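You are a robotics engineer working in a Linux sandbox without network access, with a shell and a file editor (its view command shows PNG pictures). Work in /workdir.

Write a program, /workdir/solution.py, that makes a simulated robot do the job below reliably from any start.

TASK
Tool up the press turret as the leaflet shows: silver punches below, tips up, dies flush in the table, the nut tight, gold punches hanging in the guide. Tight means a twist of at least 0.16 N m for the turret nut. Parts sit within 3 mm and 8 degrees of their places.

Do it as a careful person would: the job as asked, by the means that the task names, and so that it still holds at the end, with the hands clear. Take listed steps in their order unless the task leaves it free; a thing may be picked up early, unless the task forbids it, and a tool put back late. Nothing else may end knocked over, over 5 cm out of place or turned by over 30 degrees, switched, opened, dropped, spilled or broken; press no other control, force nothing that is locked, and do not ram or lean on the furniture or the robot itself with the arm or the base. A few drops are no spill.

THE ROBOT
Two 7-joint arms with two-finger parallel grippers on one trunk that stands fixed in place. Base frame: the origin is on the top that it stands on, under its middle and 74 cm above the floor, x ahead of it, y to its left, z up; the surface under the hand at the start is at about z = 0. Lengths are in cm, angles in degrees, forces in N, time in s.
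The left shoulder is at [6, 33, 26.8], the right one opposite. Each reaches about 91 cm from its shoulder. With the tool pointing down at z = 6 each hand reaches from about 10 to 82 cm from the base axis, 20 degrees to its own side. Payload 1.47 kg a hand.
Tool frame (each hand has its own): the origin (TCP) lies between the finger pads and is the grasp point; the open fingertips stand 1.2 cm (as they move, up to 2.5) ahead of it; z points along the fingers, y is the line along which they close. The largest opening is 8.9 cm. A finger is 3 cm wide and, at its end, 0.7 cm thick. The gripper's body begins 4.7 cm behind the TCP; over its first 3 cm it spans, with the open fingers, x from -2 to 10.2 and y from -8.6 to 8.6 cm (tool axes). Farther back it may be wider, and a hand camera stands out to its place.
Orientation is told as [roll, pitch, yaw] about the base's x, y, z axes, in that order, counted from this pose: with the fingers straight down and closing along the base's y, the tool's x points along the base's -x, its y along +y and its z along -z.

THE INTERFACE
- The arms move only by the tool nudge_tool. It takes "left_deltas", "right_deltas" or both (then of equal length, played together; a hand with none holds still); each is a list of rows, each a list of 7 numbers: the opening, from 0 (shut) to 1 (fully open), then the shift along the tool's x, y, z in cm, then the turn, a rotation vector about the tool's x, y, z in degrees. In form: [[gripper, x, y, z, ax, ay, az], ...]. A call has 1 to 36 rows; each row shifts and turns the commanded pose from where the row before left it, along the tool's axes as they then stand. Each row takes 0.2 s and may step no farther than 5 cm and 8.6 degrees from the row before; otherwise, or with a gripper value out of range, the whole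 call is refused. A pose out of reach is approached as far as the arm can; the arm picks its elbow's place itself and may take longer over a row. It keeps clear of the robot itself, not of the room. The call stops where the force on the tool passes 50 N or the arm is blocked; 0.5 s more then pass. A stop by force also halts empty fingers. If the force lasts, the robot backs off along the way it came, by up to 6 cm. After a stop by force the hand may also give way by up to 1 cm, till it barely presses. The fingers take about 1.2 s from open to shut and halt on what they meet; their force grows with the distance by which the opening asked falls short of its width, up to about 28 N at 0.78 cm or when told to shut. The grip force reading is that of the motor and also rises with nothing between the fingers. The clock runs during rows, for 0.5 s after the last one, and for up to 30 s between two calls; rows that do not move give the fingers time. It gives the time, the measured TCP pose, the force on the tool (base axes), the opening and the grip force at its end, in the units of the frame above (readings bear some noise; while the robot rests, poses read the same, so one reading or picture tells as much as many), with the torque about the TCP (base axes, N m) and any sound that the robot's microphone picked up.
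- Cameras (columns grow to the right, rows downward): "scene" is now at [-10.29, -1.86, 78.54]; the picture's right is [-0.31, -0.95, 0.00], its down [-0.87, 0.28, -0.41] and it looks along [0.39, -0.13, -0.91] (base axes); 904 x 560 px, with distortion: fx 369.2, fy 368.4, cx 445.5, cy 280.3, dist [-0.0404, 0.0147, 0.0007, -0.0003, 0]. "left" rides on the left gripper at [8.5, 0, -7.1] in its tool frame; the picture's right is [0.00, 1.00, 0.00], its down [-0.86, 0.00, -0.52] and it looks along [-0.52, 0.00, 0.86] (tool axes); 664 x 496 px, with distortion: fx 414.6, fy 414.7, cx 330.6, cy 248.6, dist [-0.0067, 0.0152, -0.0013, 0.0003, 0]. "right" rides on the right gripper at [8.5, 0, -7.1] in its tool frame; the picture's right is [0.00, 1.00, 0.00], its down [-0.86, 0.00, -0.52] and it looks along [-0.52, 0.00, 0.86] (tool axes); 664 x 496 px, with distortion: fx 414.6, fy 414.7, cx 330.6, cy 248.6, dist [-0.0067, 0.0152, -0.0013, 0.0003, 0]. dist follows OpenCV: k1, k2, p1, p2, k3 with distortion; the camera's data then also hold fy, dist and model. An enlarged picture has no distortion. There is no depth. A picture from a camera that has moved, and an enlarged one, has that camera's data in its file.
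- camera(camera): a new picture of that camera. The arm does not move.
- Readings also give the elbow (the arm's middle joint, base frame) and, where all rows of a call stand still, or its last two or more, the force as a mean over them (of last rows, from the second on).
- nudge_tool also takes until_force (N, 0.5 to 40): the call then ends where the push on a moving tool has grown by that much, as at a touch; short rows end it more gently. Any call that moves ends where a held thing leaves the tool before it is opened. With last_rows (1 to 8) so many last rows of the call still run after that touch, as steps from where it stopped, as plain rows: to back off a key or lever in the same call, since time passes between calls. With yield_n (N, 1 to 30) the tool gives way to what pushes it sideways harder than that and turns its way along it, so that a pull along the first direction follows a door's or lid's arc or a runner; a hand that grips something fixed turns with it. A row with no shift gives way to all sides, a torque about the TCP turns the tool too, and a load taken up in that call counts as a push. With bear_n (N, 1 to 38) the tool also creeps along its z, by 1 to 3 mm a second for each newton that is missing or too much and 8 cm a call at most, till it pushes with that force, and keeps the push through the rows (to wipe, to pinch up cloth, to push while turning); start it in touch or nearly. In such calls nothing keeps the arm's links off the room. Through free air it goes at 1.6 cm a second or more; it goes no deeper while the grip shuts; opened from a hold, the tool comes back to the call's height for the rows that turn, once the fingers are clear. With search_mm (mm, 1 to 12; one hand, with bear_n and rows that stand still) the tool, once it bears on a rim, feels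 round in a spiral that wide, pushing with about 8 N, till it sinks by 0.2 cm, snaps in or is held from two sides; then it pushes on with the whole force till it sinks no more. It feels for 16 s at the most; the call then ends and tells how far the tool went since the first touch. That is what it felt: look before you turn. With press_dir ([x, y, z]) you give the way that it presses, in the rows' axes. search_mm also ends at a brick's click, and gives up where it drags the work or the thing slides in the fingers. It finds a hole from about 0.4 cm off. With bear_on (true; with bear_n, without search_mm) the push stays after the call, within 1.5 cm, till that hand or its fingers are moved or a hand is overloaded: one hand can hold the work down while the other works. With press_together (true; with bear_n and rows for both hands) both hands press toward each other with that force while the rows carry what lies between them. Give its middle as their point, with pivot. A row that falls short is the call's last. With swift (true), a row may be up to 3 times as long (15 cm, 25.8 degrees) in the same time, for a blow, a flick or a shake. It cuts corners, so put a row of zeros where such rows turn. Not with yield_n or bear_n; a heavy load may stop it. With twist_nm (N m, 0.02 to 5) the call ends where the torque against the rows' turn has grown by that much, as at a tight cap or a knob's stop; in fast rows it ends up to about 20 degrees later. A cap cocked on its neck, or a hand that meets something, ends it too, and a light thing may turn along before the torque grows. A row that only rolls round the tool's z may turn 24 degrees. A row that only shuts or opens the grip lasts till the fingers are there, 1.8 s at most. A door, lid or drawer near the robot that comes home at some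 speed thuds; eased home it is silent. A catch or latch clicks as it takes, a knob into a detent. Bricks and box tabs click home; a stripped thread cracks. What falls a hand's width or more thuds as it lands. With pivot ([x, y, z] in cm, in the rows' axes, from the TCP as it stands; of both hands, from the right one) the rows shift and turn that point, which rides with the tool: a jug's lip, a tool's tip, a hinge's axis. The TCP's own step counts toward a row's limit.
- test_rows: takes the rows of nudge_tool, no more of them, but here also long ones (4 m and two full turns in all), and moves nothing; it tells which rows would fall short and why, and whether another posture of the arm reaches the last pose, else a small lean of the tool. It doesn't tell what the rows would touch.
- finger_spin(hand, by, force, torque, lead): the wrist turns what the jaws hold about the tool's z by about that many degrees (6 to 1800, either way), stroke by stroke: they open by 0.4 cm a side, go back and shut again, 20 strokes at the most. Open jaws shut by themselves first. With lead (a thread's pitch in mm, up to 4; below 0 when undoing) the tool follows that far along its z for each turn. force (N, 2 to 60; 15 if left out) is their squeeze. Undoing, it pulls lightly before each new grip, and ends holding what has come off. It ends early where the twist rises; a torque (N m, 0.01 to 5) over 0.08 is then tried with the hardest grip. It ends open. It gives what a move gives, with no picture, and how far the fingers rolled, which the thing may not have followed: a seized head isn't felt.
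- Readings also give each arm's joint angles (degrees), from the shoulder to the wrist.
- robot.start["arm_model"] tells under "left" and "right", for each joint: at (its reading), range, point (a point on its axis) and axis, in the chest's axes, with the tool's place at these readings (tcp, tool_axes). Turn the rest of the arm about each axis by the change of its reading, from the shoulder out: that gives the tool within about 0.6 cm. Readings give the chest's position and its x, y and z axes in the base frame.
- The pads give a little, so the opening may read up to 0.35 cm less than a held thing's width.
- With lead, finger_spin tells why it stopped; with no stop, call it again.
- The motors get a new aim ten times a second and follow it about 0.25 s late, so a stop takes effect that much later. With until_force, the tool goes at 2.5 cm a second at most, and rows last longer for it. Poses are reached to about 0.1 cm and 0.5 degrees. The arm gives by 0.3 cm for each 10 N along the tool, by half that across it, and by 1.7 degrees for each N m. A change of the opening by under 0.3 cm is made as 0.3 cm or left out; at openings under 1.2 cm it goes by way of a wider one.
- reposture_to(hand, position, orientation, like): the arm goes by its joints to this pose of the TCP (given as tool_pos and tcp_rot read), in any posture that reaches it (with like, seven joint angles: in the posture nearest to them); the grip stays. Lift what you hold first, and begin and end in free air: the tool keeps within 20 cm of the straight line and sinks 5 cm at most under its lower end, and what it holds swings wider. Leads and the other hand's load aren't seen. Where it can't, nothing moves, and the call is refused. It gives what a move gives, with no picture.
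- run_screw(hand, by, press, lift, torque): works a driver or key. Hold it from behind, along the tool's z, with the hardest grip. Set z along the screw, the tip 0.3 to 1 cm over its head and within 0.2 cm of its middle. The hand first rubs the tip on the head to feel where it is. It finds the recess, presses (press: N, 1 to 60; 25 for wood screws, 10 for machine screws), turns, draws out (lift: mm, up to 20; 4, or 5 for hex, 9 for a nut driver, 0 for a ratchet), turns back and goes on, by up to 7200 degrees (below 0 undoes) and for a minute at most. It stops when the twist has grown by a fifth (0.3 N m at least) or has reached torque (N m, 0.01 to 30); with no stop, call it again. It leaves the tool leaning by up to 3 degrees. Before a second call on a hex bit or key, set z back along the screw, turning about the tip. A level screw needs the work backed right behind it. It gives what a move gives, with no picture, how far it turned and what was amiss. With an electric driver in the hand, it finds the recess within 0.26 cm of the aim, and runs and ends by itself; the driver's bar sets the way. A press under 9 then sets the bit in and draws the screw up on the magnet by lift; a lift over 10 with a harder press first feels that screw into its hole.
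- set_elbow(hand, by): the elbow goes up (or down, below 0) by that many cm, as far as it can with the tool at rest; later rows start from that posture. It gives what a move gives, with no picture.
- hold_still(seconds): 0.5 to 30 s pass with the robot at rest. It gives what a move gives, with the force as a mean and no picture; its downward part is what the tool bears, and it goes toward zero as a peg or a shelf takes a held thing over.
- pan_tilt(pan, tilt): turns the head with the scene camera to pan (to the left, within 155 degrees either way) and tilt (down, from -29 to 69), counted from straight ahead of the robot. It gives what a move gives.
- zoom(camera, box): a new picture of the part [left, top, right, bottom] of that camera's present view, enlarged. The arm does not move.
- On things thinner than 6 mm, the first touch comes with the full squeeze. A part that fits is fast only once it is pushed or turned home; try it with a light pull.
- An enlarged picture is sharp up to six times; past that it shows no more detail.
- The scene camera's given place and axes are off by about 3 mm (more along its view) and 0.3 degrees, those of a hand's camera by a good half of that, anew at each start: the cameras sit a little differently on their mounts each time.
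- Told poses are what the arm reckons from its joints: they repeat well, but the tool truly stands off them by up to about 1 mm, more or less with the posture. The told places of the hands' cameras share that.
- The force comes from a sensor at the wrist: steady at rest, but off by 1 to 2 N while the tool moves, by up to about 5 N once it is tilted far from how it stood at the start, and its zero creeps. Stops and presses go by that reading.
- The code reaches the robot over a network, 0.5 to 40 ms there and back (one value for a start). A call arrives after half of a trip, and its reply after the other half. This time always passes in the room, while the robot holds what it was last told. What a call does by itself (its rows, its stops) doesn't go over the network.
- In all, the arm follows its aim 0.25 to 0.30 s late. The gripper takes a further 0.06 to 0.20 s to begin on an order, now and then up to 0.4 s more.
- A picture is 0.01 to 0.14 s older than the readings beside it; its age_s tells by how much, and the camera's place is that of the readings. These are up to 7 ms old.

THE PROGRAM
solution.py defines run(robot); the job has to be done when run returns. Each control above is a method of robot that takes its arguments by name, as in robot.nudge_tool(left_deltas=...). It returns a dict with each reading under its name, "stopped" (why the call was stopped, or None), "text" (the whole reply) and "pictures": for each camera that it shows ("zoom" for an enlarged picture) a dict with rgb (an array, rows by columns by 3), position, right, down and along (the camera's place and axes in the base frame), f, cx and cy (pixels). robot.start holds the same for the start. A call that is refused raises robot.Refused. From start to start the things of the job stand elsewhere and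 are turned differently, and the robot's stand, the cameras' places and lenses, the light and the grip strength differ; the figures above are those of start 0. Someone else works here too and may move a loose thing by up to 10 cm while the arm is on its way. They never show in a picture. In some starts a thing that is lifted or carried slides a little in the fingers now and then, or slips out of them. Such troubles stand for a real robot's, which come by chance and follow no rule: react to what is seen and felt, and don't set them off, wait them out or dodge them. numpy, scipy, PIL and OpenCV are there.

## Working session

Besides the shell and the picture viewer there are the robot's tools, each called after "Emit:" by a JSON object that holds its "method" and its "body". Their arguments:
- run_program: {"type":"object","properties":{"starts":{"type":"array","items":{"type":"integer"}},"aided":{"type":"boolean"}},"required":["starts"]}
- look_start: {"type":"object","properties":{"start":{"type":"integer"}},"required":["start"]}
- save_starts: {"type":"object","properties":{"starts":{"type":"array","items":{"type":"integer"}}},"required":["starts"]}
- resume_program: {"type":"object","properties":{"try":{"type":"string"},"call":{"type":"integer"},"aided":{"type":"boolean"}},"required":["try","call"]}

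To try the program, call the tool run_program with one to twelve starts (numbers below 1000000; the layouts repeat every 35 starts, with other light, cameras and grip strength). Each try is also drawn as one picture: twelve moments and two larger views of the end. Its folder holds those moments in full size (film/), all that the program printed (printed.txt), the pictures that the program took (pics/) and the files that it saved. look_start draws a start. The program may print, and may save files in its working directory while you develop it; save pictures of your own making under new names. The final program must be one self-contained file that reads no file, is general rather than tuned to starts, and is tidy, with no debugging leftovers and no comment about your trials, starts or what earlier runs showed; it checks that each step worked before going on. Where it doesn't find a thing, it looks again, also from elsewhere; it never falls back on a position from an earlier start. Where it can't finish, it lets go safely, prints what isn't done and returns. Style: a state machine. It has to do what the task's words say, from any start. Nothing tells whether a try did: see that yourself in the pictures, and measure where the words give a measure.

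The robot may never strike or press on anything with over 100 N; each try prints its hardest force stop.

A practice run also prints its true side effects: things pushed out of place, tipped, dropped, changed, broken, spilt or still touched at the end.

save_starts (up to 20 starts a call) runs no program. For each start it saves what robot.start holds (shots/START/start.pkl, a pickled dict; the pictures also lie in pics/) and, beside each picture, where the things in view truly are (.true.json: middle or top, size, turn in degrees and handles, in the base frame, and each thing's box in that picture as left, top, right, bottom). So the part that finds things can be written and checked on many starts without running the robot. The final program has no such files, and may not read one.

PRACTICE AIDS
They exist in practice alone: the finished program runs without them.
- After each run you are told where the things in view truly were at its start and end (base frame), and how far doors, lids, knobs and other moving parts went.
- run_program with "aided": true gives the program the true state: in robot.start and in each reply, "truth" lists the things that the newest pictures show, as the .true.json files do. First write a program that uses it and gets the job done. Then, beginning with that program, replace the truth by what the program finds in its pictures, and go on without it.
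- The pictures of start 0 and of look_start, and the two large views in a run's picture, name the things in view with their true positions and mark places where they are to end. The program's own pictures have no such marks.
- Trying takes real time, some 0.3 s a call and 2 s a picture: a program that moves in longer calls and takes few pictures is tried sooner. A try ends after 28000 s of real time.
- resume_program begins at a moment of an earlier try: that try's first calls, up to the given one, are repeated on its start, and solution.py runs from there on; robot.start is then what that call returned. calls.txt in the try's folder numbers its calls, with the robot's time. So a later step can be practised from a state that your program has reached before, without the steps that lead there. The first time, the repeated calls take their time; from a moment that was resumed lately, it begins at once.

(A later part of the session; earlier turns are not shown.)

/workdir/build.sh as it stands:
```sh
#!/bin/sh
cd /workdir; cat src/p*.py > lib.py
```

```bash
cd /workdir && cat solution.py && ./build.sh && pgrep -af python; free -m
```

```text
import sys; sys.path.insert(0,'/workdir')
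from devrun import *
def run(robot): drive(robot)
               total        used        free      shared  buff/cache   available
Mem:            3984         278        3790          13          80        3706
Swap:              0           0           0
```

Emit:
{"method": "run_program", "body": {"starts": [35,40,47,48,49,50,59,63], "aided": true}}

```text
start 35: the simulator could not run this start; take another

start 40: the program ran to its end; ended at 1277 s after 604 calls; force stops 0; side effects: none; picture: runs/023_start40/film.png
truly, at the start (base frame, cm): die table middle [37.4, -26.5, 4.4], turned -90.0 degrees; punch guide middle [37.4, -40.2, 2.6], turned -90.0 degrees; lower punch middle [34.7, -9.2, 4.2], turned 0.0 degrees; turret die middle [45.2, -10.5, 1.2], turned 90.0 degrees; upper punch middle [25.1, 0.6, 4.2], turned -124.0 degrees; lower punch middle [19.8, -26.0, 4.2], turned 62.0 degrees; turret die middle [43.9, -1.0, 1.3], turned -6.0 degrees; upper punch middle [34.5, -2.8, 4.2], turned 4.0 degrees; lower punch middle [23.4, 13.2, 4.2], turned -22.0 degrees; turret die middle [39.0, -18.5, 1.7], turned 170.0 degrees; upper punch middle [25.9, -35.5, 4.2], turned -114.0 degrees; lower punch middle [35.4, 14.9, 4.2], turned -27.0 degrees; turret die middle [43.9, 19.9, 1.3], turned -55.0 degrees; upper punch middle [34.1, -15.6, 4.2], turned 13.0 degrees; lower punch middle [23.6, 20.2, 4.2], turned 15.0 degrees; turret die middle [42.5, 11.0, 1.7], turned -146.0 degrees
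truly, at the end (base frame, cm): die table middle [25.5, -13.0, 10.2], turned -90.0 degrees; punch guide middle [25.5, -13.0, 15.6], turned -18.0 degrees; turret die middle [29.0, -14.1, 8.7], turned -56.0 degrees; upper punch middle [23.4, -10.1, 13.4], turned -110.0 degrees; lower punch middle [22.0, -14.1, 5.8], turned -98.0 degrees; turret die middle [27.7, -10.0, 8.7], turned -137.0 degrees; upper punch middle [21.9, -14.2, 13.4], turned 7.0 degrees; lower punch middle [29.0, -14.1, 5.8], turned 73.0 degrees; turret die middle [25.5, -16.7, 8.7], turned 167.0 degrees; upper punch middle [27.7, -10.0, 13.4], turned -156.0 degrees; turret die middle [22.0, -14.1, 8.7], turned 141.0 degrees; upper punch middle [25.5, -16.7, 13.4], turned 119.0 degrees; lower punch middle [25.5, -16.7, 5.8], turned -76.0 degrees; turret die middle [23.3, -10.0, 8.7], turned 84.0 degrees; upper punch middle [29.0, -14.1, 13.4], turned 121.0 degrees; turret nut middle [25.5, -13.0, 18.3], turned -59.0 degrees
left: {} setbacks 1.5 real 2912

start 47: the simulator could not run this start; take another

start 48: the program ran to its end; ended at 1215 s after 527 calls; force stops 0; side effects: none; picture: runs/023_start48/film.png
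truly, at the start (base frame, cm): die table middle [37.4, 3.5, 4.4], turned -90.0 degrees; punch guide middle [37.4, -10.2, 2.6], turned -90.0 degrees; lower punch middle [19.6, 0.5, 4.2], turned -97.0 degrees; turret die middle [41.9, 30.5, 1.7], turned -55.0 degrees; upper punch middle [35.5, 24.2, 4.2], turned 172.0 degrees; lower punch middle [27.1, 24.9, 4.2], turned 174.0 degrees; turret die middle [45.4, 35.6, 1.2], turned -93.0 degrees; upper punch middle [24.9, 4.9, 4.2], turned -4.0 degrees; lower punch middle [35.6, 33.6, 4.2], turned -36.0 degrees; upper punch middle [25.3, -3.3, 4.2], turned -157.0 degrees; lower punch middle [39.1, 25.3, 4.2], turned -101.0 degrees; turret die middle [45.4, 43.5, 1.2], turned 87.0 degrees; upper punch middle [28.8, -8.5, 4.2], turned -90.0 degrees; upper punch middle [25.0, -20.3, 0.8], turned -23.0 degrees; turret nut middle [40.0, 14.5, 1.7], turned -35.0 degrees; turret leaflet middle [58.2, 13.8, 13.3], turned -92.0 degrees
truly, at the end (base frame, cm): die table middle [25.5, 17.0, 10.2], turned -90.0 degrees; punch guide middle [25.5, 17.0, 15.6], turned -162.0 degrees; lower punch middle [22.0, 15.9, 5.8], turned 55.0 degrees; turret die middle [22.1, 15.9, 8.7], turned -129.0 degrees; upper punch middle [27.7, 20.1, 13.4], turned 54.0 degrees; lower punch middle [29.0, 15.9, 5.8], turned 108.0 degrees; turret die middle [29.0, 15.9, 8.7], turned 148.0 degrees; upper punch middle [22.0, 15.9, 13.4], turned 119.0 degrees; lower punch middle [23.4, 20.1, 5.8], turned -147.0 degrees; turret die middle [25.6, 13.3, 8.7], turned 116.0 degrees; upper punch middle [25.5, 13.3, 13.4], turned 170.0 degrees; lower punch middle [27.7, 20.0, 5.8], turned -84.0 degrees; turret die middle [27.7, 20.0, 8.7], turned -71.0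 degrees; upper punch middle [23.4, 20.1, 13.4], turned -160.0 degrees; lower punch middle [25.5, 13.3, 5.8], turned -159.0 degrees; turret die middle [23.4, 20.1, 8.7], turned -167.0 degrees
left: {'upper punch': 1} setbacks 36.25 real 2858

start 49: the program ran to its end; ended at 1121 s after 509 calls; force stops 0; side effects: none; picture: runs/023_start49/film.png
truly, at the start (base frame, cm): die table middle [37.4, -26.5, 4.4], turned -90.0 degrees; punch guide middle [37.4, -40.2, 2.6], turned -90.0 degrees; lower punch middle [33.9, 1.0, 4.2], turned -22.0 degrees; turret die middle [42.9, 0.8, 1.7], turned -101.0 degrees; upper punch middle [26.9, -3.4, 4.2], turned 140.0 degrees; lower punch middle [22.8, -1.2, 4.2], turned -95.0 degrees; turret die middle [23.5, 9.3, 1.7], turned 147.0 degrees; upper punch middle [23.2, -30.2, 4.2], turned 67.0 degrees; lower punch middle [46.6, 18.1, 0.8], turned -92.0 degrees; turret die middle [41.0, 7.4, 1.7], turned -150.0 degrees; upper punch middle [22.9, -36.1, 4.2], turned 130.0 degrees; lower punch middle [25.4, 3.0, 4.2], turned -106.0 degrees; turret die middle [33.1, 6.1, 1.7], turned -105.0 degrees; upper punch middle [23.7, -25.7, 4.2], turned 84.0 degrees; lower punch middle [31.4, 20.5, 4.2], turned 106.0 degrees; turret die middle [44.0, -6.4, 1.3], turned -100.0 degrees
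truly, at the end (base frame, cm): die table middle [25.5, -13.0, 10.2], turned -162.0 degrees; punch guide middle [25.5, -13.0, 15.6], turned -18.0 degrees; lower punch middle [23.3, -9.9, 5.8], turned 134.0 degrees; turret die middle [23.4, -9.9, 8.7], turned -159.0 degrees; upper punch middle [22.0, -14.1, 13.4], turned -84.0 degrees; lower punch middle [27.7, -10.0, 5.8], turned -169.0 degrees; turret die middle [27.7, -10.0, 8.7], turned -135.0 degrees; upper punch middle [25.6, -16.7, 13.4], turned -42.0 degrees; lower punch middle [29.0, -14.1, 5.8], turned 77.0 degrees; turret die middle [22.0, -14.1, 8.7], turned 97.0 degrees; upper punch middle [27.7, -10.0, 13.4], turned 158.0 degrees; lower punch middle [25.5, -16.7, 5.8], turned 137.0 degrees; turret die middle [25.5, -16.6, 8.7], turned -25.0 degrees; upper punch middle [23.3, -10.1, 13.4], turned 140.0 degrees; lower punch middle [22.0, -14.1, 5.8], turned -95.0 degrees; turret die middle [29.0, -14.2, 8.7], turned -4.0 degrees
left: {} setbacks 0.5 real 2828

start 50: the simulator could not run this start; take another

start 59: the program ran to its end; ended at 2474 s after 1215 calls; force stops 0; side effects: none; picture: runs/023_start59/film.png
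truly, at the start (base frame, cm): die table middle [36.9, -32.3, 4.4], turned -85.0 degrees; punch guide middle [34.8, -48.0, 2.5], turned 85.0 degrees; lower punch middle [23.9, -3.0, 4.2], turned -130.0 degrees; turret die middle [44.0, 18.6, 1.3], turned 38.0 degrees; upper punch middle [36.4, 0.1, 4.2], turned 10.0 degrees; lower punch middle [31.8, 2.4, 4.2], turned -107.0 degrees; turret die middle [38.3, 12.6, 1.7], turned -50.0 degrees; upper punch middle [24.5, -30.3, 4.2], turned 44.0 degrees; lower punch middle [47.6, 4.8, 0.8], turned -96.0 degrees; turret die middle [39.4, -11.2, 1.7], turned -152.0 degrees; upper punch middle [27.4, -35.3, 4.2], turned -55.0 degrees; lower punch middle [19.5, 9.9, 4.2], turned -103.0 degrees; turret die middle [19.3, 4.9, 1.7], turned -148.0 degrees; upper punch middle [26.1, -22.5, 4.2], turned 75.0 degrees; lower punch middle [33.1, 14.9, 4.2], turned -153.0 degrees; turret die middle [33.4, 9.1, 1.7], turned -106.0 degrees
truly, at the end (base frame, cm): die table middle [25.5, -13.0, 10.2], turned -162.0 degrees; punch guide middle [25.5, -13.0, 15.6], turned -161.0 degrees; lower punch middle [27.7, -10.0, 5.8], turned -118.0 degrees; turret die middle [29.1, -14.1, 8.7], turned 130.0 degrees; upper punch middle [22.1, -14.2, 13.4], turned 125.0 degrees; lower punch middle [23.3, -10.0, 5.8], turned 46.0 degrees; turret die middle [25.6, -16.7, 8.7], turned -13.0 degrees; upper punch middle [23.4, -10.0, 13.4], turned 11.0 degrees; lower punch middle [29.0, -14.1, 5.8], turned 63.0 degrees; turret die middle [23.4, -10.0, 8.7], turned 101.0 degrees; upper punch middle [29.1, -14.2, 13.4], turned -81.0 degrees; turret die middle [22.1, -14.1, 8.7], turned 97.0 degrees; upper punch middle [25.5, -16.7, 13.4], turned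 64.0 degrees; lower punch middle [22.0, -14.1, 5.8], turned -12.0 degrees; turret die middle [27.7, -10.0, 8.7], turned -37.0 degrees; upper punch middle [27.7, -9.9, 13.4], turned 82.0 degrees
left: {} setbacks 8.75 real 4259

start 63: the program did not end by itself; ended at 131 s after 90 calls; force stops 0; side effects: none; picture: runs/023_start63/film.png
truly, at the start (base frame, cm): die table middle [40.2, 5.7, 4.4], turned 146.0 degrees; punch guide middle [37.9, -16.4, 2.6], turned 179.0 degrees; lower punch middle [33.5, 29.5, 4.2], turned -78.0 degrees; turret die middle [45.1, 19.2, 1.2], turned -93.0 degrees; upper punch middle [19.5, 3.8, 4.2], turned 177.0 degrees; lower punch middle [36.0, 23.9, 4.2], turned -92.0 degrees; turret die middle [37.0, 34.7, 1.7], turned 48.0 degrees; upper punch middle [31.9, -8.8, 4.2], turned 97.0 degrees; lower punch middle [46.3, 32.5, 1.5], turned 55.0 degrees; turret die middle [41.5, 46.6, 1.7], turned -84.0 degrees; upper punch middle [24.2, 4.2, 4.2], turned -73.0 degrees; turret die middle [35.8, 43.2, 1.7], turned 25.0 degrees; upper punch middle [23.5, -0.5, 4.2], turned -78.0 degrees; upper punch middle [25.6, -11.2, 4.2], turned -93.0 degrees; turret nut middle [37.0, 18.2, 1.7], turned 34.0 degrees; turret leaflet middle [58.5, 17.0, 13.3], turned -90.0 degrees
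truly, at the end (base frame, cm): die table middle [40.2, 5.7, 4.4], turned 146.0 degrees; punch guide middle [37.9, -16.4, 2.6], turned 179.0 degrees; lower punch middle [33.5, 29.5, 4.2], turned -78.0 degrees; turret die middle [45.1, 19.2, 1.2], turned -93.0 degrees; upper punch middle [19.5, 3.8, 4.2], turned 177.0 degrees; lower punch middle [36.0, 23.9, 4.2], turned -92.0 degrees; turret die middle [37.0, 34.7, 1.7], turned 48.0 degrees; upper punch middle [31.9, -8.8, 4.2], turned 97.0 degrees; lower punch middle [46.3, 32.5, 1.5], turned 55.0 degrees; turret die middle [41.5, 46.6, 1.7], turned -84.0 degrees; upper punch middle [24.2, 4.2, 4.2], turned -73.0 degrees; turret die middle [35.8, 43.2, 1.7], turned 25.0 degrees; upper punch middle [23.5, -0.5, 4.2], turned -78.0 degrees; upper punch middle [25.6, -11.2, 4.2], turned -93.0 degrees; turret nut middle [37.0, 18.2, 1.7], turned 34.0 degrees; film roll middle [15.0, -70.0, 17.0], turned 180.0 degrees
```

```bash
cd /workdir; ls runs | grep 023; for s in 35 47 50 63; do echo "--- $s"; ls runs/023_start$s | head -20 | tr '\n' ' '; tail -5 runs/023_start$s/log.txt 2>/dev/null| cut -c1-200; tail -5 runs/023_start$s/printed.txt 2>/dev/null; tail -3 runs/023_start$s/calls.txt; done; dmesg 2>/dev/null | tail -5; cat /sys/fs/cgroup/memory.events /sys/fs/cgroup/memory.peak /sys/fs/cgroup/memory.max 2>/dev/null; df -h /workdir | tail -1
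```

```text
023_start35
023_start40
023_start47
023_start48
023_start49
023_start50
023_start59
023_start63
--- 35
log.txt pics printed.txt solution.py state_0007.pkl state_0045.pkl       fit best_fit hub: [ 25.58 -12.92   0.8 ] lean 0.1 yaw -89.9 score 0.69/0.00 moved [ 0.1  -0.04 -0.  ] [0.12 0.04 0.19]
      fit best_fit hub: [ 25.56 -13.11   0.8 ] lean 0.2 yaw -89.8 score 0.71/0.00 moved [-0.02 -0.04  0.  ] [0.14 0.12 0.1 ]
== [45] t=65 real=82 search  left
      TRUTH [85] upper punch [24.1, -48.8, 1.1] tilt 93 yaw 176.0
      fit survey leaflet: [ 48.38 -16.14   0.03] lean 0.0 yaw 2.1 score 0.77/0.56 moved [-0.01  0.21  0.01] [0.   0.   0.07]
--- 47
log.txt pics printed.txt solution.py state_0007.pkl state_0045.pkl       fit best_fit hub: [ 25.39 -12.85   0.8 ] lean 0.3 yaw -90.1 score 0.67/0.00 moved [ 0.02 -0.01 -0.  ] [ 0.21  0.18 -0.08]
      fit best_fit hub: [ 25.58 -13.     0.8 ] lean 0.1 yaw -90.1 score 0.69/0.00 moved [0.04 0.   0.  ] [0.04 0.1  0.01]
== [45] t=66 real=77 search  left
      TRUTH [60] upper punch [25.5, -38.5, 4.2] tilt 0 yaw -179.0
      fit survey leaflet: [ 48.86 -13.33   0.02] lean 0.0 yaw -0.0 score 0.68/0.38 moved [0.03 0.17 0.02] [0.  0.  0.1]
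--- 50
log.txt pics printed.txt solution.py state_0007.pkl state_0045.pkl       fit best_fit hub: [ 25.46 -13.02   0.8 ] lean 0.2 yaw -90.1 score 0.65/0.00 moved [ 0.   -0.02  0.  ] [ 0.03  0.15 -0.06]
      fit best_fit hub: [ 25.38 -12.95   0.8 ] lean 0.2 yaw -90.4 score 0.68/0.00 moved [-0.07  0.07 -0.  ] [ 0.17  0.16 -0.23]
== [45] t=65 real=82 search  left
      TRUTH [60] upper punch [21.2, -36.3, 4.2] tilt 0 yaw -140.0
      fit survey leaflet: [ 48.63 -11.3   -0.  ] lean 0.0 yaw -0.2 score 0.95/0.40 moved [ 0.53  0.24 -0.01] [ 0.   0.  -0.6]
--- 63
calls.txt film film.png log.txt pics printed.txt solution.py state_0007.pkl state_0045.pkl == [45] t=68 real=83 search  left
      TRUTH [63] lower punch [24.3, 38.6, 4.2] tilt 0 yaw 92.0
      TRUTH [63] turret die [21.8, 42.3, 1.7] tilt 0 yaw 9.0
      TRUTH [69] lower punch [22.7, 52.0, 3.4] tilt 0 yaw -69.0
      fit survey leaflet: [49.33 17.88  0.02] lean 0.0 yaw -0.2 score 0.52/0.42 moved [-0.05 -0.36  0.01] [ 0.   -0.    0.59]
88 102.9 s test_rows
89 105.6 s nudge_tool
90 130.5 s zoom
/dev/vda        252G  3.7G   78G   5% /tail: cannot open 'runs/023_start35/calls.txt' for reading: No such file or directory
tail: cannot open 'runs/023_start47/calls.txt' for reading: No such file or directory
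tail: cannot open 'runs/023_start50/calls.txt' for reading: No such file or directory
```

```bash
cd /workdir && for s in 40 48 49 59; do echo "--- $s"; grep -n -E '^[a-z_]+: ' runs/023_start$s/log.txt | uniq -c -f1 | cut -c1-170; done
```

```text
--- 40
      1 646:inspect: an upper punch is not home
--- 48
--- 49
--- 59
      3 173:choose: there is no room to take a lower punch
      2 461:sight: the die is no longer where it was
      2 521:take: the fingers missed the die
      1 899:line_up: the upper punch does not go in
```

```bash
cd /workdir && tail -n 330 runs/023_start48/log.txt | cut -c1-150 | grep -v '^      fit' | head -60; tail -5 runs/023_start48/log.txt | cut -c1-200
```

```text
== [524] t=1182 real=2752 choose  right
     plan upper punch [ 25.   -20.3    0.76] right yaw -109 lean 56 3.9 None
== [524] t=1182 real=2752 approach  right
== [524] t=1182 real=2752 choose  right
     plan upper punch [ 25.   -20.3    0.76] right yaw -109 lean 56 3.9 None
== [524] t=1182 real=2753 approach  right
== [524] t=1182 real=2753 choose  right
     plan upper punch [ 25.   -20.3    0.76] right yaw -109 lean 56 3.9 None
== [524] t=1182 real=2754 approach  right
== [524] t=1182 real=2754 choose  right
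     plan upper punch [ 25.   -20.3    0.76] right yaw -109 lean 56 3.9 None
== [524] t=1182 real=2755 approach  right
== [524] t=1182 real=2755 choose  right
     plan upper punch [ 25.   -20.3    0.76] right yaw -109 lean 56 3.9 None
== [524] t=1182 real=2756 approach  right
== [524] t=1182 real=2756 choose  right
     plan upper punch [ 25.   -20.3    0.76] right yaw -109 lean 56 3.9 None
== [524] t=1182 real=2756 approach  right
== [524] t=1182 real=2756 choose  right
     plan upper punch [ 25.   -20.3    0.76] right yaw -109 lean 56 3.9 None
== [524] t=1182 real=2757 approach  right
== [524] t=1182 real=2757 choose  right
     plan upper punch [ 25.   -20.3    0.76] right yaw -109 lean 56 3.9 None
== [524] t=1182 real=2758 approach  right
== [524] t=1182 real=2758 choose  right
     plan upper punch [ 25.   -20.3    0.76] right yaw -109 lean 56 3.9 None
== [524] t=1182 real=2759 approach  right
== [524] t=1182 real=2759 choose  right
     plan upper punch [ 25.   -20.3    0.76] right yaw -109 lean 56 3.9 None
== [524] t=1182 real=2760 approach  right
== [524] t=1182 real=2760 choose  right
     plan upper punch [ 25.   -20.3    0.76] right yaw -109 lean 56 3.9 None
== [524] t=1182 real=2761 approach  right
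== [524] t=1182 real=2761 choose  right
     plan upper punch [ 25.   -20.3    0.76] right yaw -109 lean 56 3.9 None
== [524] t=1182 real=2762 approach  right
== [524] t=1182 real=2762 choose  right
     plan upper punch [ 25.   -20.3    0.76] right yaw -109 lean 56 3.9 None
== [524] t=1182 real=2763 approach  right
== [524] t=1182 real=2763 choose  right
     plan upper punch [ 25.   -20.3    0.76] right yaw -109 lean 56 3.9 None
== [524] t=1182 real=2763 approach  right
== [524] t=1182 real=2763 choose  right
     plan upper punch [ 25.   -20.3    0.76] right yaw -109 lean 56 3.9 None
== [524] t=1182 real=2764 approach  right
== [524] t=1182 real=2764 choose  right
     plan upper punch [ 25.   -20.3    0.76] right yaw -109 lean 56 3.9 None
== [524] t=1182 real=2765 approach  right
== [524] t=1182 real=2765 choose  right
     plan upper punch [ 25.   -20.3    0.76] right yaw -109 lean 56 3.9 None
== [524] t=1182 real=2766 approach  right
== [524] t=1182 real=2766 choose  right
     plan upper punch [ 25.   -20.3    0.76] right yaw -109 lean 56 3.9 None
== [524] t=1182 real=2766 approach  right
== [524] t=1182 real=2766 choose  right
     plan upper punch [ 25.   -20.3    0.76] right yaw -109 lean 56 3.9 None
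== [524] t=1182 real=2767 approach  right
== [524] t=1182 real=2767 choose  right
     plan upper punch [ 25.   -20.3    0.76] right yaw -109 lean 56 3.9 None
== [524] t=1182 real=2768 approach  right
     plan upper punch [ 25.   -20.3    0.76] right yaw -109 lean 56 3.9 None
== [524] t=1182 real=2836 approach  right
== [524] t=1182 real=2836 give_up  right
== [527] t=1215 real=2858 report  
Not done: 1 x upper punch not fitted.
```

```bash
cd /workdir && cat src/p3_vision.py
```

```text
# ---------------------------------------------------------------------------------------------------------------------
# Pictures, and the fitting of shapes to their edges
# ---------------------------------------------------------------------------------------------------------------------

CHANCE = 0.5
NARROW = (0.12, 0.08, 0.05, 0.03, 0.02, 0.02)           # how far off a fit looks for edges, round by round
WIDE = (0.25, 0.18, *NARROW)


def sample(image, uv):
    """The image's values at an array of pixels (rows by columns by 2); zero outside it."""
    uv = np.ascontiguousarray(uv, np.float32)
    return np.concatenate([cv2.remap(image, uv[row:row + 30000], None, cv2.INTER_LINEAR) for row in range(0, len(uv), 30000)])


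def warmth(colours, against=2):
    """How far red outweighs blue, or the other given channel."""
    red, other = (colours[..., channel].astype(np.float32) + 12 for channel in (0, against))
    return (red - other) / (red + other)


class Camera:
    """One camera.  `fix` corrects its mount, and `offset` the place that its arm reckons with."""

    def __init__(self, name, picture):
        self.name = name
        self.size = np.array(picture["rgb"].shape[1::-1])
        self.f, self.centre = picture["f"], np.array([picture["cx"], picture["cy"]])
        self.fix, self.offset = np.eye(4), np.zeros(3)


def told_pose(picture):
    pose = shift(picture["position"])
    u, _, vt = np.linalg.svd(np.array([picture["right"], picture["down"], picture["along"]]).T)
    pose[:3, :3] = u @ vt
    return pose


class View:
    """An enlarged picture and its edges.  Edge directions are kept as doubled angles, so that they have no sign."""

    def __init__(self, camera, picture, boxes=()):
        self.camera, self.rgb, self.told = camera, picture["rgb"], told_pose(picture)
        self.f, self.centre = picture["f"], np.array([picture["cx"], picture["cy"]])
        self.size = np.array(self.rgb.shape[1::-1])
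        smooth = cv2.GaussianBlur(np.sqrt(self.rgb.astype(np.float32) + 12) * 24, (0, 0), 1.1)
        gx, gy = (cv2.Sobel(smooth, cv2.CV_32F, dx, 1 - dx, scale=0.125) for dx in (1, 0))
        doubled = cv2.GaussianBlur(np.dstack([(gx * gx - gy * gy).mean(axis=2), 2 * (gx * gy).mean(axis=2)]), (0, 0), 0.9)
        self.steepness = np.sqrt(np.hypot(doubled[..., 0], doubled[..., 1])) + 1e-6
        self.direction = doubled / self.steepness[..., None] ** 2
        self.faint = max(0.7, 2.5 * float(np.percentile(self.steepness[::4, ::4], 35)))
        self.depth = self._depth_of(boxes)
        self.fields = {}

    @property
    def pose(self):
        return shift(self.camera.offset) @ self.told @ self.camera.fix

    def _depth_of(self, boxes):
        """A coarse depth picture of the boxes [(pose, low corner, high corner)] that stand in the camera's way."""
        u, v = np.meshgrid(np.arange(0, self.size[0], 4), np.arange(0, self.size[1], 4))
        rays = np.dstack([(u - self.centre[0]) / self.f, (v - self.centre[1]) / self.f, np.ones(u.shape)])
        depth = np.full(u.shape, 1e3, np.float32)
        for pose, low, high in boxes:
            eye = inverse(pose) @ self.pose
            slopes = rays @ eye[:3, :3].T + 1e-9
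            a, b = (low - eye[:3, 3]) / slopes, (high - eye[:3, 3]) / slopes
            near, far = np.minimum(a, b).max(axis=2), np.maximum(a, b).min(axis=2)
            depth = np.where((near < far) & (near > 0), np.minimum(depth, near), depth).astype(np.float32)
        return depth

    def pixels(self, points):
        local = place(inverse(self.pose), points)
        depth = np.maximum(local[..., 2], 0.1)
        return self.f * local[..., :2] / depth[..., None] + self.centre, depth

    def shows(self, uv, depth):
        inside = np.all((uv > 4) & (uv < self.size - 5), axis=-1)
        cell = np.clip(uv / 4 + 0.5, 0, np.array(self.depth.shape[::-1]) - 1).astype(int)
        return inside & (depth < self.depth[cell[..., 1], cell[..., 0]] + 0.1)

    def on_level(self, uv, z):
        """Where the rays through these pixels meet the level z."""
        rays = np.c_[(np.atleast_2d(uv) - self.centre) / self.f, np.ones(len(np.atleast_2d(uv)))] @ self.pose[:3, :3].T
        return self.pose[:3, 3] + rays * ((z - self.pose[2, 3]) / np.minimum(rays[:, 2:], -1e-3))

    def strength(self, steepness):
        return steepness ** 4 / (steepness ** 4 + self.faint ** 4)

    def thinned(self):
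        half = 0.5 * np.arctan2(self.direction[..., 1], self.direction[..., 0])
        across = np.dstack([np.cos(half), np.sin(half)])
        uv = np.dstack(np.meshgrid(np.arange(self.size[0]), np.arange(self.size[1])))
        crest = (self.steepness >= sample(self.steepness, uv + across)) & (self.steepness > sample(self.steepness, uv - across))
        return self.direction * (crest * self.strength(self.steepness))[..., None]

    def field(self, blur):
        """For each of 12 directions, one below the other: how far an edge within `blur` pixels outdoes the others there."""
        reach = max(1, round(blur))
        if reach not in self.fields:
            disc = cv2.getStructuringElement(cv2.MORPH_ELLIPSE, (2 * reach + 1,) * 2)
            strength = np.hypot(self.thinned[..., 0], self.thinned[..., 1])
            near = np.array([cv2.dilate(np.clip((self.thinned @ towards(30 * k)[:2].astype(np.float32) - 0.5 * strength) / 0.4,
                                                0, strength), disc) for k in range(12)])
            self.fields = {reach: cv2.GaussianBlur(np.vstack(near - CHANCE * near.mean(axis=0)), (0, 0), 0.4 * reach)}
        return self.fields[reach]

    def looks(self):
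        """For each pixel of a picture of the floor: how rich in edges its surroundings are, and their warmest and coldest hue."""
        scale = self.f / self.pose[2, 3]
        plain = np.hypot(self.thinned[..., 0], self.thinned[..., 1]) * np.clip(self.steepness / self.faint / 2 - 1, 0, 1)
        hue = warmth(cv2.GaussianBlur(self.rgb, (0, 0), 0.08 * scale))
        return np.dstack([cv2.GaussianBlur(plain, (0, 0), scale) * scale, cv2.dilate(hue, np.ones((int(scale),) * 2)),
                          cv2.erode(hue, np.ones((int(0.55 * scale),) * 2))]).astype(np.float32)

    def drawn(self, shape, pose, spacing):
        """The shape's edges as seen from here: points (base frame), their pixels, depths and normals in the picture."""
        points, tangents = shape.edges(place(inverse(pose), self.pose[:3, 3]), spacing)
        points = place(pose, points)
        uv, depth = self.pixels(points)
        along = self.pixels(points + 0.01 * tangents @ pose[:3, :3].T)[0] - uv
        normals = along[:, ::-1] * (1, -1) / (np.linalg.norm(along, axis=1, keepdims=True) + 1e-12)
        return points, uv, depth, normals

    def nearest_edges(self, uv, normals, reach):
        """For each pixel, the offset along its normal of the likeliest edge within reach, and how sure that is."""
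        count = int(min(24, math.ceil(2.5 * reach + 1)))
        step = (2.5 * reach + 1) / count
        offsets = step * np.arange(-count, count + 1)
        probes = uv[:, None] + normals[:, None] * offsets[:, None]
        steep = sample(self.steepness, probes)
        parallel = np.einsum("nkc,nc->nk", sample(self.direction, probes), doubled_angle(normals))
        before, here, after = steep[:, :-2], steep[:, 1:-1], steep[:, 2:]
        sure = ((here >= before) & (here > after)) * self.strength(here) * np.clip((parallel[:, 1:-1] - 0.5) / 0.35, 0, 1)
        crest = offsets[1:-1] + step * np.clip(0.5 * (before - after) / np.minimum(before - 2 * here + after, -1e-6), -1, 1)
        sure = sure * np.exp(-0.5 * (crest / reach) ** 2)
        best = np.arange(len(uv)), sure.argmax(axis=1)
        return crest[best], sure[best]


def doubled_angle(normals):
    return np.c_[normals[:, 0] ** 2 - normals[:, 1] ** 2, 2 * normals[:, 0] * normals[:, 1]]


def sweep(shape, pose, offsets, views, blur, patch=1e3):
    """How well the shape, moved from the pose by each of the offsets, lies on the edges of the views (0 to 1).

    It is drawn anew for each square patch of offsets.  Views from one place count as one, and the poorest place is left
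    out, as something may stand in its way.
    """
    places, patches = {}, np.round(offsets[:, :2] / patch) @ (1000, 1)
    for view in views:
        uv, depth = view.pixels(place(pose, shape.length / 2 * Z) + offsets)
        margin = 0.6 * max(shape.length, 2 * shape.radius) * view.f / depth[:, None]
        in_view = np.flatnonzero(np.all((uv > -margin) & (uv < view.size + margin), axis=1) & (depth > 3))
        to_camera = inverse(view.pose)
        for number in np.unique(patches[in_view]):
            near = in_view[patches[in_view] == number]
            middle = offsets[near].mean(axis=0)
            points, _, _, normals = view.drawn(shape, shift(middle) @ pose, max(shape.spacing, min(0.6, 3 * blur)))
            if not len(points):
                continue
            local = (place(to_camera, points) + ((offsets[near] - middle) @ to_camera[:3, :3].T)[:, None]).astype(np.float32)
            uv = local[..., :2] * (np.float32(view.f) / np.maximum(local[..., 2:], 0.1)) + view.centre.astype(np.float32)
            shown = view.shows(uv, local[..., 2])
            uv[..., 1] += view.size[1] * (np.round(np.arctan2(normals[:, 1], normals[:, 0]) * 12 / np.pi) % 12).astype(np.float32)
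            votes = sample(view.field(blur * view.f / np.median(depth[in_view])), uv)
            total = places.setdefault(tuple(np.round(view.told[:3, 3] / 2)), np.zeros((2, len(offsets))))
            total[:, near] += np.array([(votes * shown).sum(axis=1), shown.sum(axis=1)]) / len(points)
    if not places:
        return np.zeros(len(offsets))
    votes, shares = np.array(list(places.values())).transpose(1, 0, 2)
    scores = -np.sort(-np.where(shares > 0.5, votes / np.maximum(shares, 0.8), -1), axis=0)
    counts = (shares > 0.5).sum(axis=0)
    kept = np.arange(len(scores))[:, None] < np.where(counts > 2, counts - 1, counts)
    return (scores * kept).sum(axis=0) / (kept.sum(axis=0) + 0.25)


@dataclass
class Fit:
    pose: np.ndarray
    score: float                                        # the share of the shape's edges that were found
    core: float                                         # the same for the edges near its axis: a tip's or a bore's


def fit(shape, pose, views, slack, reaches=NARROW, prior=None, cameras=()):
    """Moves the shape onto the edges of the views, looking for them ever nearer by.

    `slack` tells how far it may be off the prior pose along and about the prior's axes.  The mounts of the given
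    cameras are corrected along with it.
    """
    prior = pose if prior is None else prior
    slack = np.array(slack, float)
    if shape.round:
        slack[5] = 0.01
    spread = np.concatenate([slack] + [[0.2, 0.2, 0.5, 0.2, 0.2, 0.2]] * len(cameras))
    for reach in reaches:
        errors = [inverse(prior) @ pose] + [camera.fix for camera in cameras]
        information = np.diag(spread ** -2.0)
        pull = -np.concatenate([np.r_[error[:3, 3], turn_of(error)] for error in errors]) / spread ** 2
        found, drawn = np.zeros((2, 2))
        for view in views:
            points, uv, depth, normals = view.drawn(shape, pose, shape.spacing)
            shown = view.shows(uv, depth)
            if shown.sum() < 6:
                continue
            points, uv, depth, normals = points[shown], uv[shown], depth[shown], normals[shown]
            pixel = depth / view.f
            offsets, sure = view.nearest_edges(uv, normals, max(1.0, reach / np.median(pixel)))
            core = np.linalg.norm(place(inverse(pose), points)[:, :2], axis=1) < 0.62
            found += sure.sum(), sure[core].sum()
            drawn += len(sure), core.sum()
            across = np.c_[normals, -np.sum(normals * (uv - view.centre), axis=1) / view.f] @ view.pose[:3, :3].T
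            rows = np.zeros((len(points), len(spread)))
            movers = [(0, placed(prior, pose[:3, 3]), 1.0)]
            if view.camera in cameras:
                movers.append((6 + 6 * cameras.index(view.camera), view.pose, -1.0))
            for column, frame, sign in movers:
                rows[:, column:column + 3] = sign * across @ frame[:3, :3]
                rows[:, column + 3:column + 6] = sign * np.radians(np.cross(points - frame[:3, 3], across)) @ frame[:3, :3]
            weights = sure / (0.03 ** 2 + (1.5 * pixel) ** 2)
            information += rows.T @ (rows * weights[:, None])
            pull += rows.T @ (weights * offsets * pixel)
        step = np.linalg.solve(information, pull)
        axes = prior[:3, :3]
        pose = placed(turn(axes @ step[3:6]) @ pose, pose[:3, 3] + axes @ step[:3])
        for k, camera in enumerate(cameras, 1):
            camera.fix = camera.fix @ shift(step[6 * k:6 * k + 3]) @ turn(step[6 * k + 3:6 * k + 6])
    return Fit(pose, *(found / np.maximum(drawn, (20, 10))))


def grid(half_x, half_y, step, half_z=0.0):
    axes = [np.arange(-round(half / step), round(half / step) + 1) * step for half in (half_x, half_y, half_z)]
    return np.stack(np.meshgrid(*axes, indexing="ij"), axis=-1).reshape(-1, 3)


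def best_fit(shape, poses, offsets, blur, views, slack, starts=1, **options):
    """The best of some fits that start from the likeliest of these poses, moved by one of the offsets."""
    scores = np.array([sweep(shape, pose, offsets, views, blur) for pose in poses])
    marks = np.array([place(pose, [shape.radius * X, shape.length * Z]) for pose in poses])[:, None] + offsets[:, None]
    fits = []
    while len(fits) < starts and scores.max() > -1:
        which, where = np.unravel_index(scores.argmax(), scores.shape)
        scores[np.linalg.norm(marks - marks[which, where], axis=-1).max(axis=-1) < 0.28] = -1
        fits.append(fit(shape, shift(offsets[where]) @ poses[which], views, slack, **options))
    return max(fits, key=lambda seen: seen.score)
```

```bash
cd /workdir && cat src/p8_find.py
```

```text
# ---------------------------------------------------------------------------------------------------------------------
# Finding the fixtures and the parts
# ---------------------------------------------------------------------------------------------------------------------

WARM_PARTS = (UPPER, NUT, GUIDE)
UPRIGHT, FALLEN, PROPPED = range(3)
TILTS = {LOWER: ([0], [92, 180], [25, 50, 72, 110, 135]), UPPER: ([0], [88, 180], [25, 45, 70, 108, 130]),
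         DIE: ([0], [28, 90], [14, 48, 68]), NUT: ([0], [25, 90, 155, 180], [12, 48, 68, 112, 132, 168]),
         TABLE: ([0], [9], [18, 28]), GUIDE: ([0], [9], [18, 28])}


def find_fixtures(rig, pan):
    """Finds the mat, the hub on it and the leaflet behind it with the scene camera."""
    rig.robot.pan_tilt(pan=pan, tilt=58)
    views = [enlarged(rig.robot, rig.scene, rig.scene.size * np.array([(0.18, 0.14), (0.82, 0.78)]))]
    poses = [shift(35, 0, MAT_TOP) @ turn(Z, yaw) for yaw in range(-12, 13, 3)]
    mat = best_fit(MAT, poses, grid(15, 40, 0.8), 0.6, views, (2, 2, 0.01, 0.01, 0.01, 3), reaches=(0.8, 0.6, 0.4, 0.3, 0.2, 0.15))
    poses = [mat.pose @ shift(MAT_HALF[0] + 8, 0, -MAT_TOP) @ turn(Z, yaw) for yaw in range(-12, 13, 2)]
    leaflet = best_fit(LEAFLET, poses, grid(9, 16, 0.6), 0.4, views, (1, 1, 0.01, 0.01, 0.01, 2), reaches=(0.5, 0.3, 0.2, 0.15))
    middle = place(mat.pose, [(x, y, z) for x in (-13, 13) for y in (-16, 16) for z in (0, 5)])
    views = [enlarged(rig.robot, rig.scene, box_around(rig.scene, views[0].told, middle))]
    poses = [mat.pose @ turn(Z, yaw) for yaw in range(-90, -18, 9)]
    hub = best_fit(HUB, poses, grid(10, 12, 0.25), 0.18, views, (0.5, 0.5, 0.1, 0.1, 0.1, 6), reaches=(0.25, 0.15, 0.1, 0.08))
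    if min(mat.score, hub.score, leaflet.score) < 0.15:
        raise Setback("the mat, the hub and the leaflet are not all in sight")
    room = rig.room
    room.mat, room.leaflet = Thing(MAT, mat.pose), Thing(LEAFLET, leaflet.pose, 1.0)
    room.hub = Thing(HUB, placed(aligned(hub.pose, Z), (*hub.pose[:2, 3], MAT_TOP)), 0.0)


def calibrate(rig, hand, first):
    """Corrects the hand's camera by the hub, seen all round from two heights.  The first hand tells where the hub is."""
    hub, views = rig.room.hub, []
    bearing = heading(hub.pose[:3, 3] - hand.arm.shoulder)
    for height, winding in ((37, 180), (37, 295), (24.5, 295), (24.5, 180), (24.5, 65), (37, 65)):
        rig.travel(hand, tool_pose(hub.pose[:3, 3] + height * Z, bearing + winding))
        views.append(hand.look(surroundings(HUB, hub.pose, 0.9, top=5)))
    seen = best_fit(HUB, [hub.pose], grid(1.2, 1.2, 0.15), 0.2, views, (0.5, 0.5, 0.001, 0.2, 0.2, 3), cameras=[hand.camera],
                    reaches=(0.4, 0.3, 0.3, 0.2, 0.2, 0.15, 0.1, 0.07, 0.05, 0.03, 0.02, 0.02))
    if seen.score < 0.3:
        hand.camera.fix = np.eye(4)
        raise Setback(f"the {hand.side} camera does not make out the hub")
    if first:
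        hub.pose = aligned(seen.pose, Z)
    else:
        hand.camera.offset = hub.pose[:3, 3] - seen.pose[:3, 3]
        hand.pose = shift(hand.camera.offset) @ hand.pose


def survey(rig, attempt):
    """Pictures of the whole work area from above; each attempt takes them from other places."""
    room, side = rig.room, (-1) ** attempt
    stops = [(1.5 - side * (7.5 + 2 * min(attempt, 3)) * (-1) ** k, y + 3 * (attempt % 3), 0)
             for k, y in enumerate((33, 20, 7, -7, -20, -34))]
    if rig.working and rig.working.pose[1, 3] < room.mat.pose[1, 3]:
        stops.reverse()
    groups = [group for group in (rig.look_down(place(room.mat.pose, stop)) for stop in stops) if group]
    if len(groups) < 3:
        raise Setback("the hands do not get over the mat")
    views = register(room, groups)
    room.leaflet.pose = fit(LEAFLET, room.leaflet.pose, views, (0.7, 0.7, 0.01, 0.01, 0.01, 1), reaches=(0.6, 0.4, 0.2, 0.1)).pose
    places = floor_places(room, 2.5)
    places = places[room.beyond_mat(places) > 3]
    room.heaps = [Thing(HEAP, shift(spot), 1.5) for spot in places[looks_at(views, places + 3 * Z)[1] < blue_of(room, views)]]
    return views


def register(room, groups):
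    """Fits the mat, and corrects the place of each group of views by it: an arm's reckoning varies with its posture."""
    views = [view for group in groups for view in group]
    for group in groups:
        camera = copy.copy(group[0].camera)
        camera.fix, camera.offset = np.eye(4), np.zeros(3)
        for view in group:
            view.told, view.camera = view.pose, camera
    room.mat.pose = fit(MAT, room.mat.pose, views, (1, 1, 0.001, 0.001, 0.001, 1), reaches=(0.8, 0.5, 0.3, 0.2)).pose
    fit(MAT, room.mat.pose, views, [0.001] * 6, reaches=(0.2, 0.1, 0.07, 0.05), cameras=[group[0].camera for group in groups])
    return views


def resting(shape, tilt, yaw):
    """The shape leaning by the tilt towards the yaw, with its middle over the origin and its lowest point at z = 0."""
    pose = turn(Z, yaw) @ turn(Y, tilt) @ shift(0, 0, -shape.length / 2)
    return raised(pose, -shape.lowest(pose))


def ways_to_rest(shape, manner):
    """Groups of poses in which a part may be found: one group for each tilt."""
    groups = []
    for tilt in TILTS[shape][manner]:
        step = 360 if tilt in (0, 180) else 90 if not shape.round else 10 if shape.length > 4 else 20 if 60 < tilt < 120 else 45
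        groups.append([resting(shape, tilt, yaw) @ turn(Z, spin)
                       for yaw in range(0, 360, step) for spin in ([0] if shape.round else range(0, 72, 12))])
    return groups


def showing(views, point, margin):
    """Those of the views that hold the point or come within the margin of it."""
    def near(view):
        uv, depth = view.pixels(point)
        return np.all(np.abs(uv - view.size / 2) < view.size / 2 + margin * view.f / depth)
    return [view for view in views if near(view)]


def looks_at(views, points):
    """The median of what the views that show the points tell of their looks."""
    looks = np.full((len(views), len(points), 3), np.nan, np.float32)
    for view, told in zip(views, looks):
        uv, depth = view.pixels(points)
        shown = view.shows(uv, depth)
        told[shown] = sample(view.looks, uv[:, None])[shown, 0]
    return np.sort(looks, axis=0)[np.isfinite(looks[..., 0]).sum(axis=0) // 2 % len(views), np.arange(len(points))].T


def blue_of(room, views):
    """The hue below which a place is as blue as the mat."""
    return np.nanmedian(looks_at(views, place(room.mat.pose, grid(*(MAT_HALF - 2), 2.0)))[2]) + 0.1


def floor_places(room, step):
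    places = place(room.mat.pose, grid(*(MAT_HALF + (20, 22)), step))
    places[:, 2] = room.floor(places)
    return places


def likely_places(room, views, shape, height, step, manner):
    """The free places on the floor over which, at this height, the views show something of the part's colour."""
    places, upright = floor_places(room, step), manner == UPRIGHT
    places = places[places[:, 2] <= MAT_TOP]
    busy, warmest, coldest = looks_at(views, places + height * Z)
    steely = (coldest > blue_of(room, views)) | (upright & (room.beyond_mat(places) < 2))
    places = places[(busy > 0.35) & (warmest > 0.1 if shape in WARM_PARTS else steely)]
    behind = place(inverse(room.leaflet.pose), places)
    places = places[(behind[:, 0] < 0) | (np.abs(behind[:, 1]) > 22 + 0.5 * behind[:, 0])]
    for thing in (room.hub, *room.loose, *room.robot_parts, *(room.holders() if manner != PROPPED else ())):
        places = places[thing.gap(places + 0.4 * Z) > min(0.7 * shape.radius, 0.35 * height) * (shape is not UPPER)]
    edge = places[np.abs(room.beyond_mat(places)) < 2.5] * (1, 1, 0) + MAT_TOP / 2 * Z
    held = [holder.pose[:3, 3] for holder in room.holders() if (holder.shape, shape) in ((RING, LOWER), (TUBE, UPPER))]
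    return np.vstack([places, edge, *(held if upright else ())])


def has_its_colour(thing, views):
    shape, colours = thing.shape, [np.zeros((0, 3))]
    inside = np.vstack([circle(0, 0, 0.6 * np.interp(z, shape.heights, shape.radii), z, 1.0)[0]
                        for z in np.linspace(0.3, shape.length - 0.3, 8)]) if shape.round else circle(0, 0, 2.1, 2.0, 0.5)[0]
    for view in views:
        uv, depth = view.pixels(place(thing.pose, inside))
        colours.append(sample(view.rgb, uv[:, None])[view.shows(uv, depth), 0])
    colours = np.vstack(colours)
    return len(colours) > 0 and (np.percentile(warmth(colours), 75) > 0.12) == (shape in WARM_PARTS) and (
        np.median(warmth(colours, against=1)) > 0.17) == (shape is GUIDE)


def likeness(shape, seen):
    """A steel part must show its tip or its bore as well, as the holders have rims like its own."""
    return math.sqrt(seen.score * min(seen.core, 1.3 * seen.score)) if shape in (LOWER, DIE) else seen.score


def sightings(shape, poses, places, views, count, sharpness):
    """(likeness, thing) for the likeliest among these poses and places of a part."""
    if not len(places):
        return
    scores = np.array([sweep(shape, pose, places, views, 0.15 if shape.round else 0.22, 8 if len(poses) == 1 else 16)
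                       for pose in poses])
    for _ in range(count):
        which, where = np.unravel_index(scores.argmax(), scores.shape)
        alike = np.array([angle_between(pose[:3, 2], poses[which][:3, 2]) < 40 for pose in poses])
        scores[alike[:, None] & (np.linalg.norm(places[:, :2] - places[where, :2], axis=1) < 1.2)] = -1
        thing, tilting = Thing(shape, shift(places[where]) @ poses[which], 0.15), 1 if len(poses) == 1 else 8
        seen = fit(shape, thing.pose, showing(views, thing.middle, 4), (0.3, 0.3, 0.3, tilting, tilting, 6),
                   reaches=(0.2, 0.15, 0.1, 0.08, sharpness, sharpness))
        thing.pose = seen.pose
        if has_its_colour(thing, views):
            yield likeness(shape, seen), thing


def overlap(one, other):
    heart = one.shape.skin[::3] * (0.6, 0.6, 0.9) + 0.05 * one.shape.length * Z
    return bool(np.any(other.gap(place(one.pose, heart)) == 0))


def can_be(room, thing):
    """Whether the thing rests on the floor, in a place that no other thing takes."""
    return -0.35 < room.height_over_floor(thing.shape, thing.pose) < 0.9 and not any(
        overlap(thing, other) or overlap(other, thing) for other in (room.hub, *room.fitted, *room.loose))


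def part_near(room, views, point, reach, shapes):
    """The part of one of these shapes that close views show round the point, if any."""
    places, found = point * (1, 1, 0) + grid(reach, reach, 0.3), [(0, None)]
    floor = float(room.floor(point))
    places = np.vstack([places + height * Z for height in ([floor] if floor > MAT_TOP else (0, MAT_TOP / 2, MAT_TOP, 2 * MAT_TOP))])
    for manners in ([UPRIGHT, FALLEN], [PROPPED]) if len(views) > 1 else ():
        for shape, manner in itertools.product(shapes, manners):
            for poses in ways_to_rest(shape, manner):
                count = 3 if manner == FALLEN or floor > MAT_TOP else 2
                found += [seen for seen in sightings(shape, poses, places, views, count, 0.07) if can_be(room, seen[1])]
        if max(score for score, _ in found) > 0.55:
            break
    score, thing = max(found, key=lambda seen: seen[0])
    return thing if score > 0.42 else None


def examine(rig, point, shapes):
    thing = part_near(rig.room, rig.look_round(point, 6.0), point, 2.4, shapes)
    if thing is None:
        rig.room.vacant.append(point)
    return thing


def spot_parts(rig, views, wanted):
    """Adds to the room's loose things till they are as many as wanted {shape: count}, or no more are to be seen."""
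    room, examined = rig.room, []

    def missing():
        return collections.Counter(wanted) - collections.Counter(thing.shape for thing in room.loose)

    def among(points, thing):
        return any(flat_distance(thing.middle, point) < 2 for point in points)

    for manner, sure, doubtful in ((UPRIGHT, 0.44, 0.36), (FALLEN, math.inf, 0.2), (PROPPED, math.inf, 0.25)):
        found, patience = [], len(examined) + 6
        for shape, count in missing().items():
            for poses in ways_to_rest(shape, manner):
                height = 1.8 * Thing(shape, poses[0]).middle[2] if shape.round else 2.5
                places = likely_places(room, views, shape, height, 0.3 if shape.round else 0.45, manner)
                found += sightings(shape, poses, places, views, count + (6 if shape.round and manner != PROPPED else 1), 0.05)
        for score, thing in sorted(found, key=lambda seen: -seen[0]):
            if thing.shape not in missing() or any(overlap(thing, other) for other in room.loose):
                continue
            if score > sure and can_be(room, thing) and not among(room.vacant, thing):
                room.loose.append(thing)
            elif score > doubtful and len(examined) < patience and not among(examined, thing):
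                part = examine(rig, thing.middle, missing())
                (room.loose if part else examined).append(part or thing.middle)
    return missing()


def between_fingers(pose):
    """A part's pose in the tool's frame, once the fingers have shut on its sides and pushed it to their middle."""
    pose = aligned(pose, unit(pose[:3, 2] * (1, 0, 1)))
    return placed(pose, pose[:3, 3] * (1, 0, 1))


def in_fingers(held, hand, views, slide=1.2):
    """The fit of a held part: where it was taken, unless it is plain that it has slid or swung from there."""
    shape, pads = held.shape, shift(0, 0, 2.0)
    kept = fit(shape, hand.pose @ held.pose, views, (0.04, 0.04, 0.05, 0.3, 0.3, 3), reaches=WIDE)
    if kept.score > 0.68:
        return kept
    swings, spins = (range(-90, 91, 4), [0]) if shape.round else (range(-15, 16, 5), range(-36, 36, 6))
    poses = [hand.pose @ pads @ turn(Y, swing) @ inverse(pads) @ held.pose @ turn(Z, spin) for swing in swings for spin in spins]
    offsets = (grid(slide, 0, 0.1, slide) if shape.round else grid(0.6, 0, 0.15, slide)) @ hand.pose[:3, :3].T
    slid = best_fit(shape, poses, offsets, 0.08, views, (0.12, 0.12, 0.12, 1, 3, 3), starts=6, reaches=WIDE)
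    return slid if slid.score > kept.score + 0.06 else kept


def over_seat(kind, seat, views):
    """The part that the views show in or over this seat, and its height over it; None where there is none."""
    shape = upper_part(kind.shape, kind.sunk - 0.15) if kind.spots is STATIONS else kind.shape
    poses = [seat @ turn(Z, spin) for spin in ([0] if shape.round else range(-6, 7, 3))]
    offsets = np.outer(np.arange(0, kind.entry + 0.3, 0.1), Z)
    seen = best_fit(shape, poses, offsets, 0.1, views, (0.03, 0.03, 0.3, 0.3, 0.3, 3), starts=4)
    if likeness(kind.shape, seen) < 0.3 or lean(seen.pose) > 8:
        return None, None
    return Thing(kind.shape, seen.pose), seen.pose[2, 3] - seat[2, 3]
```

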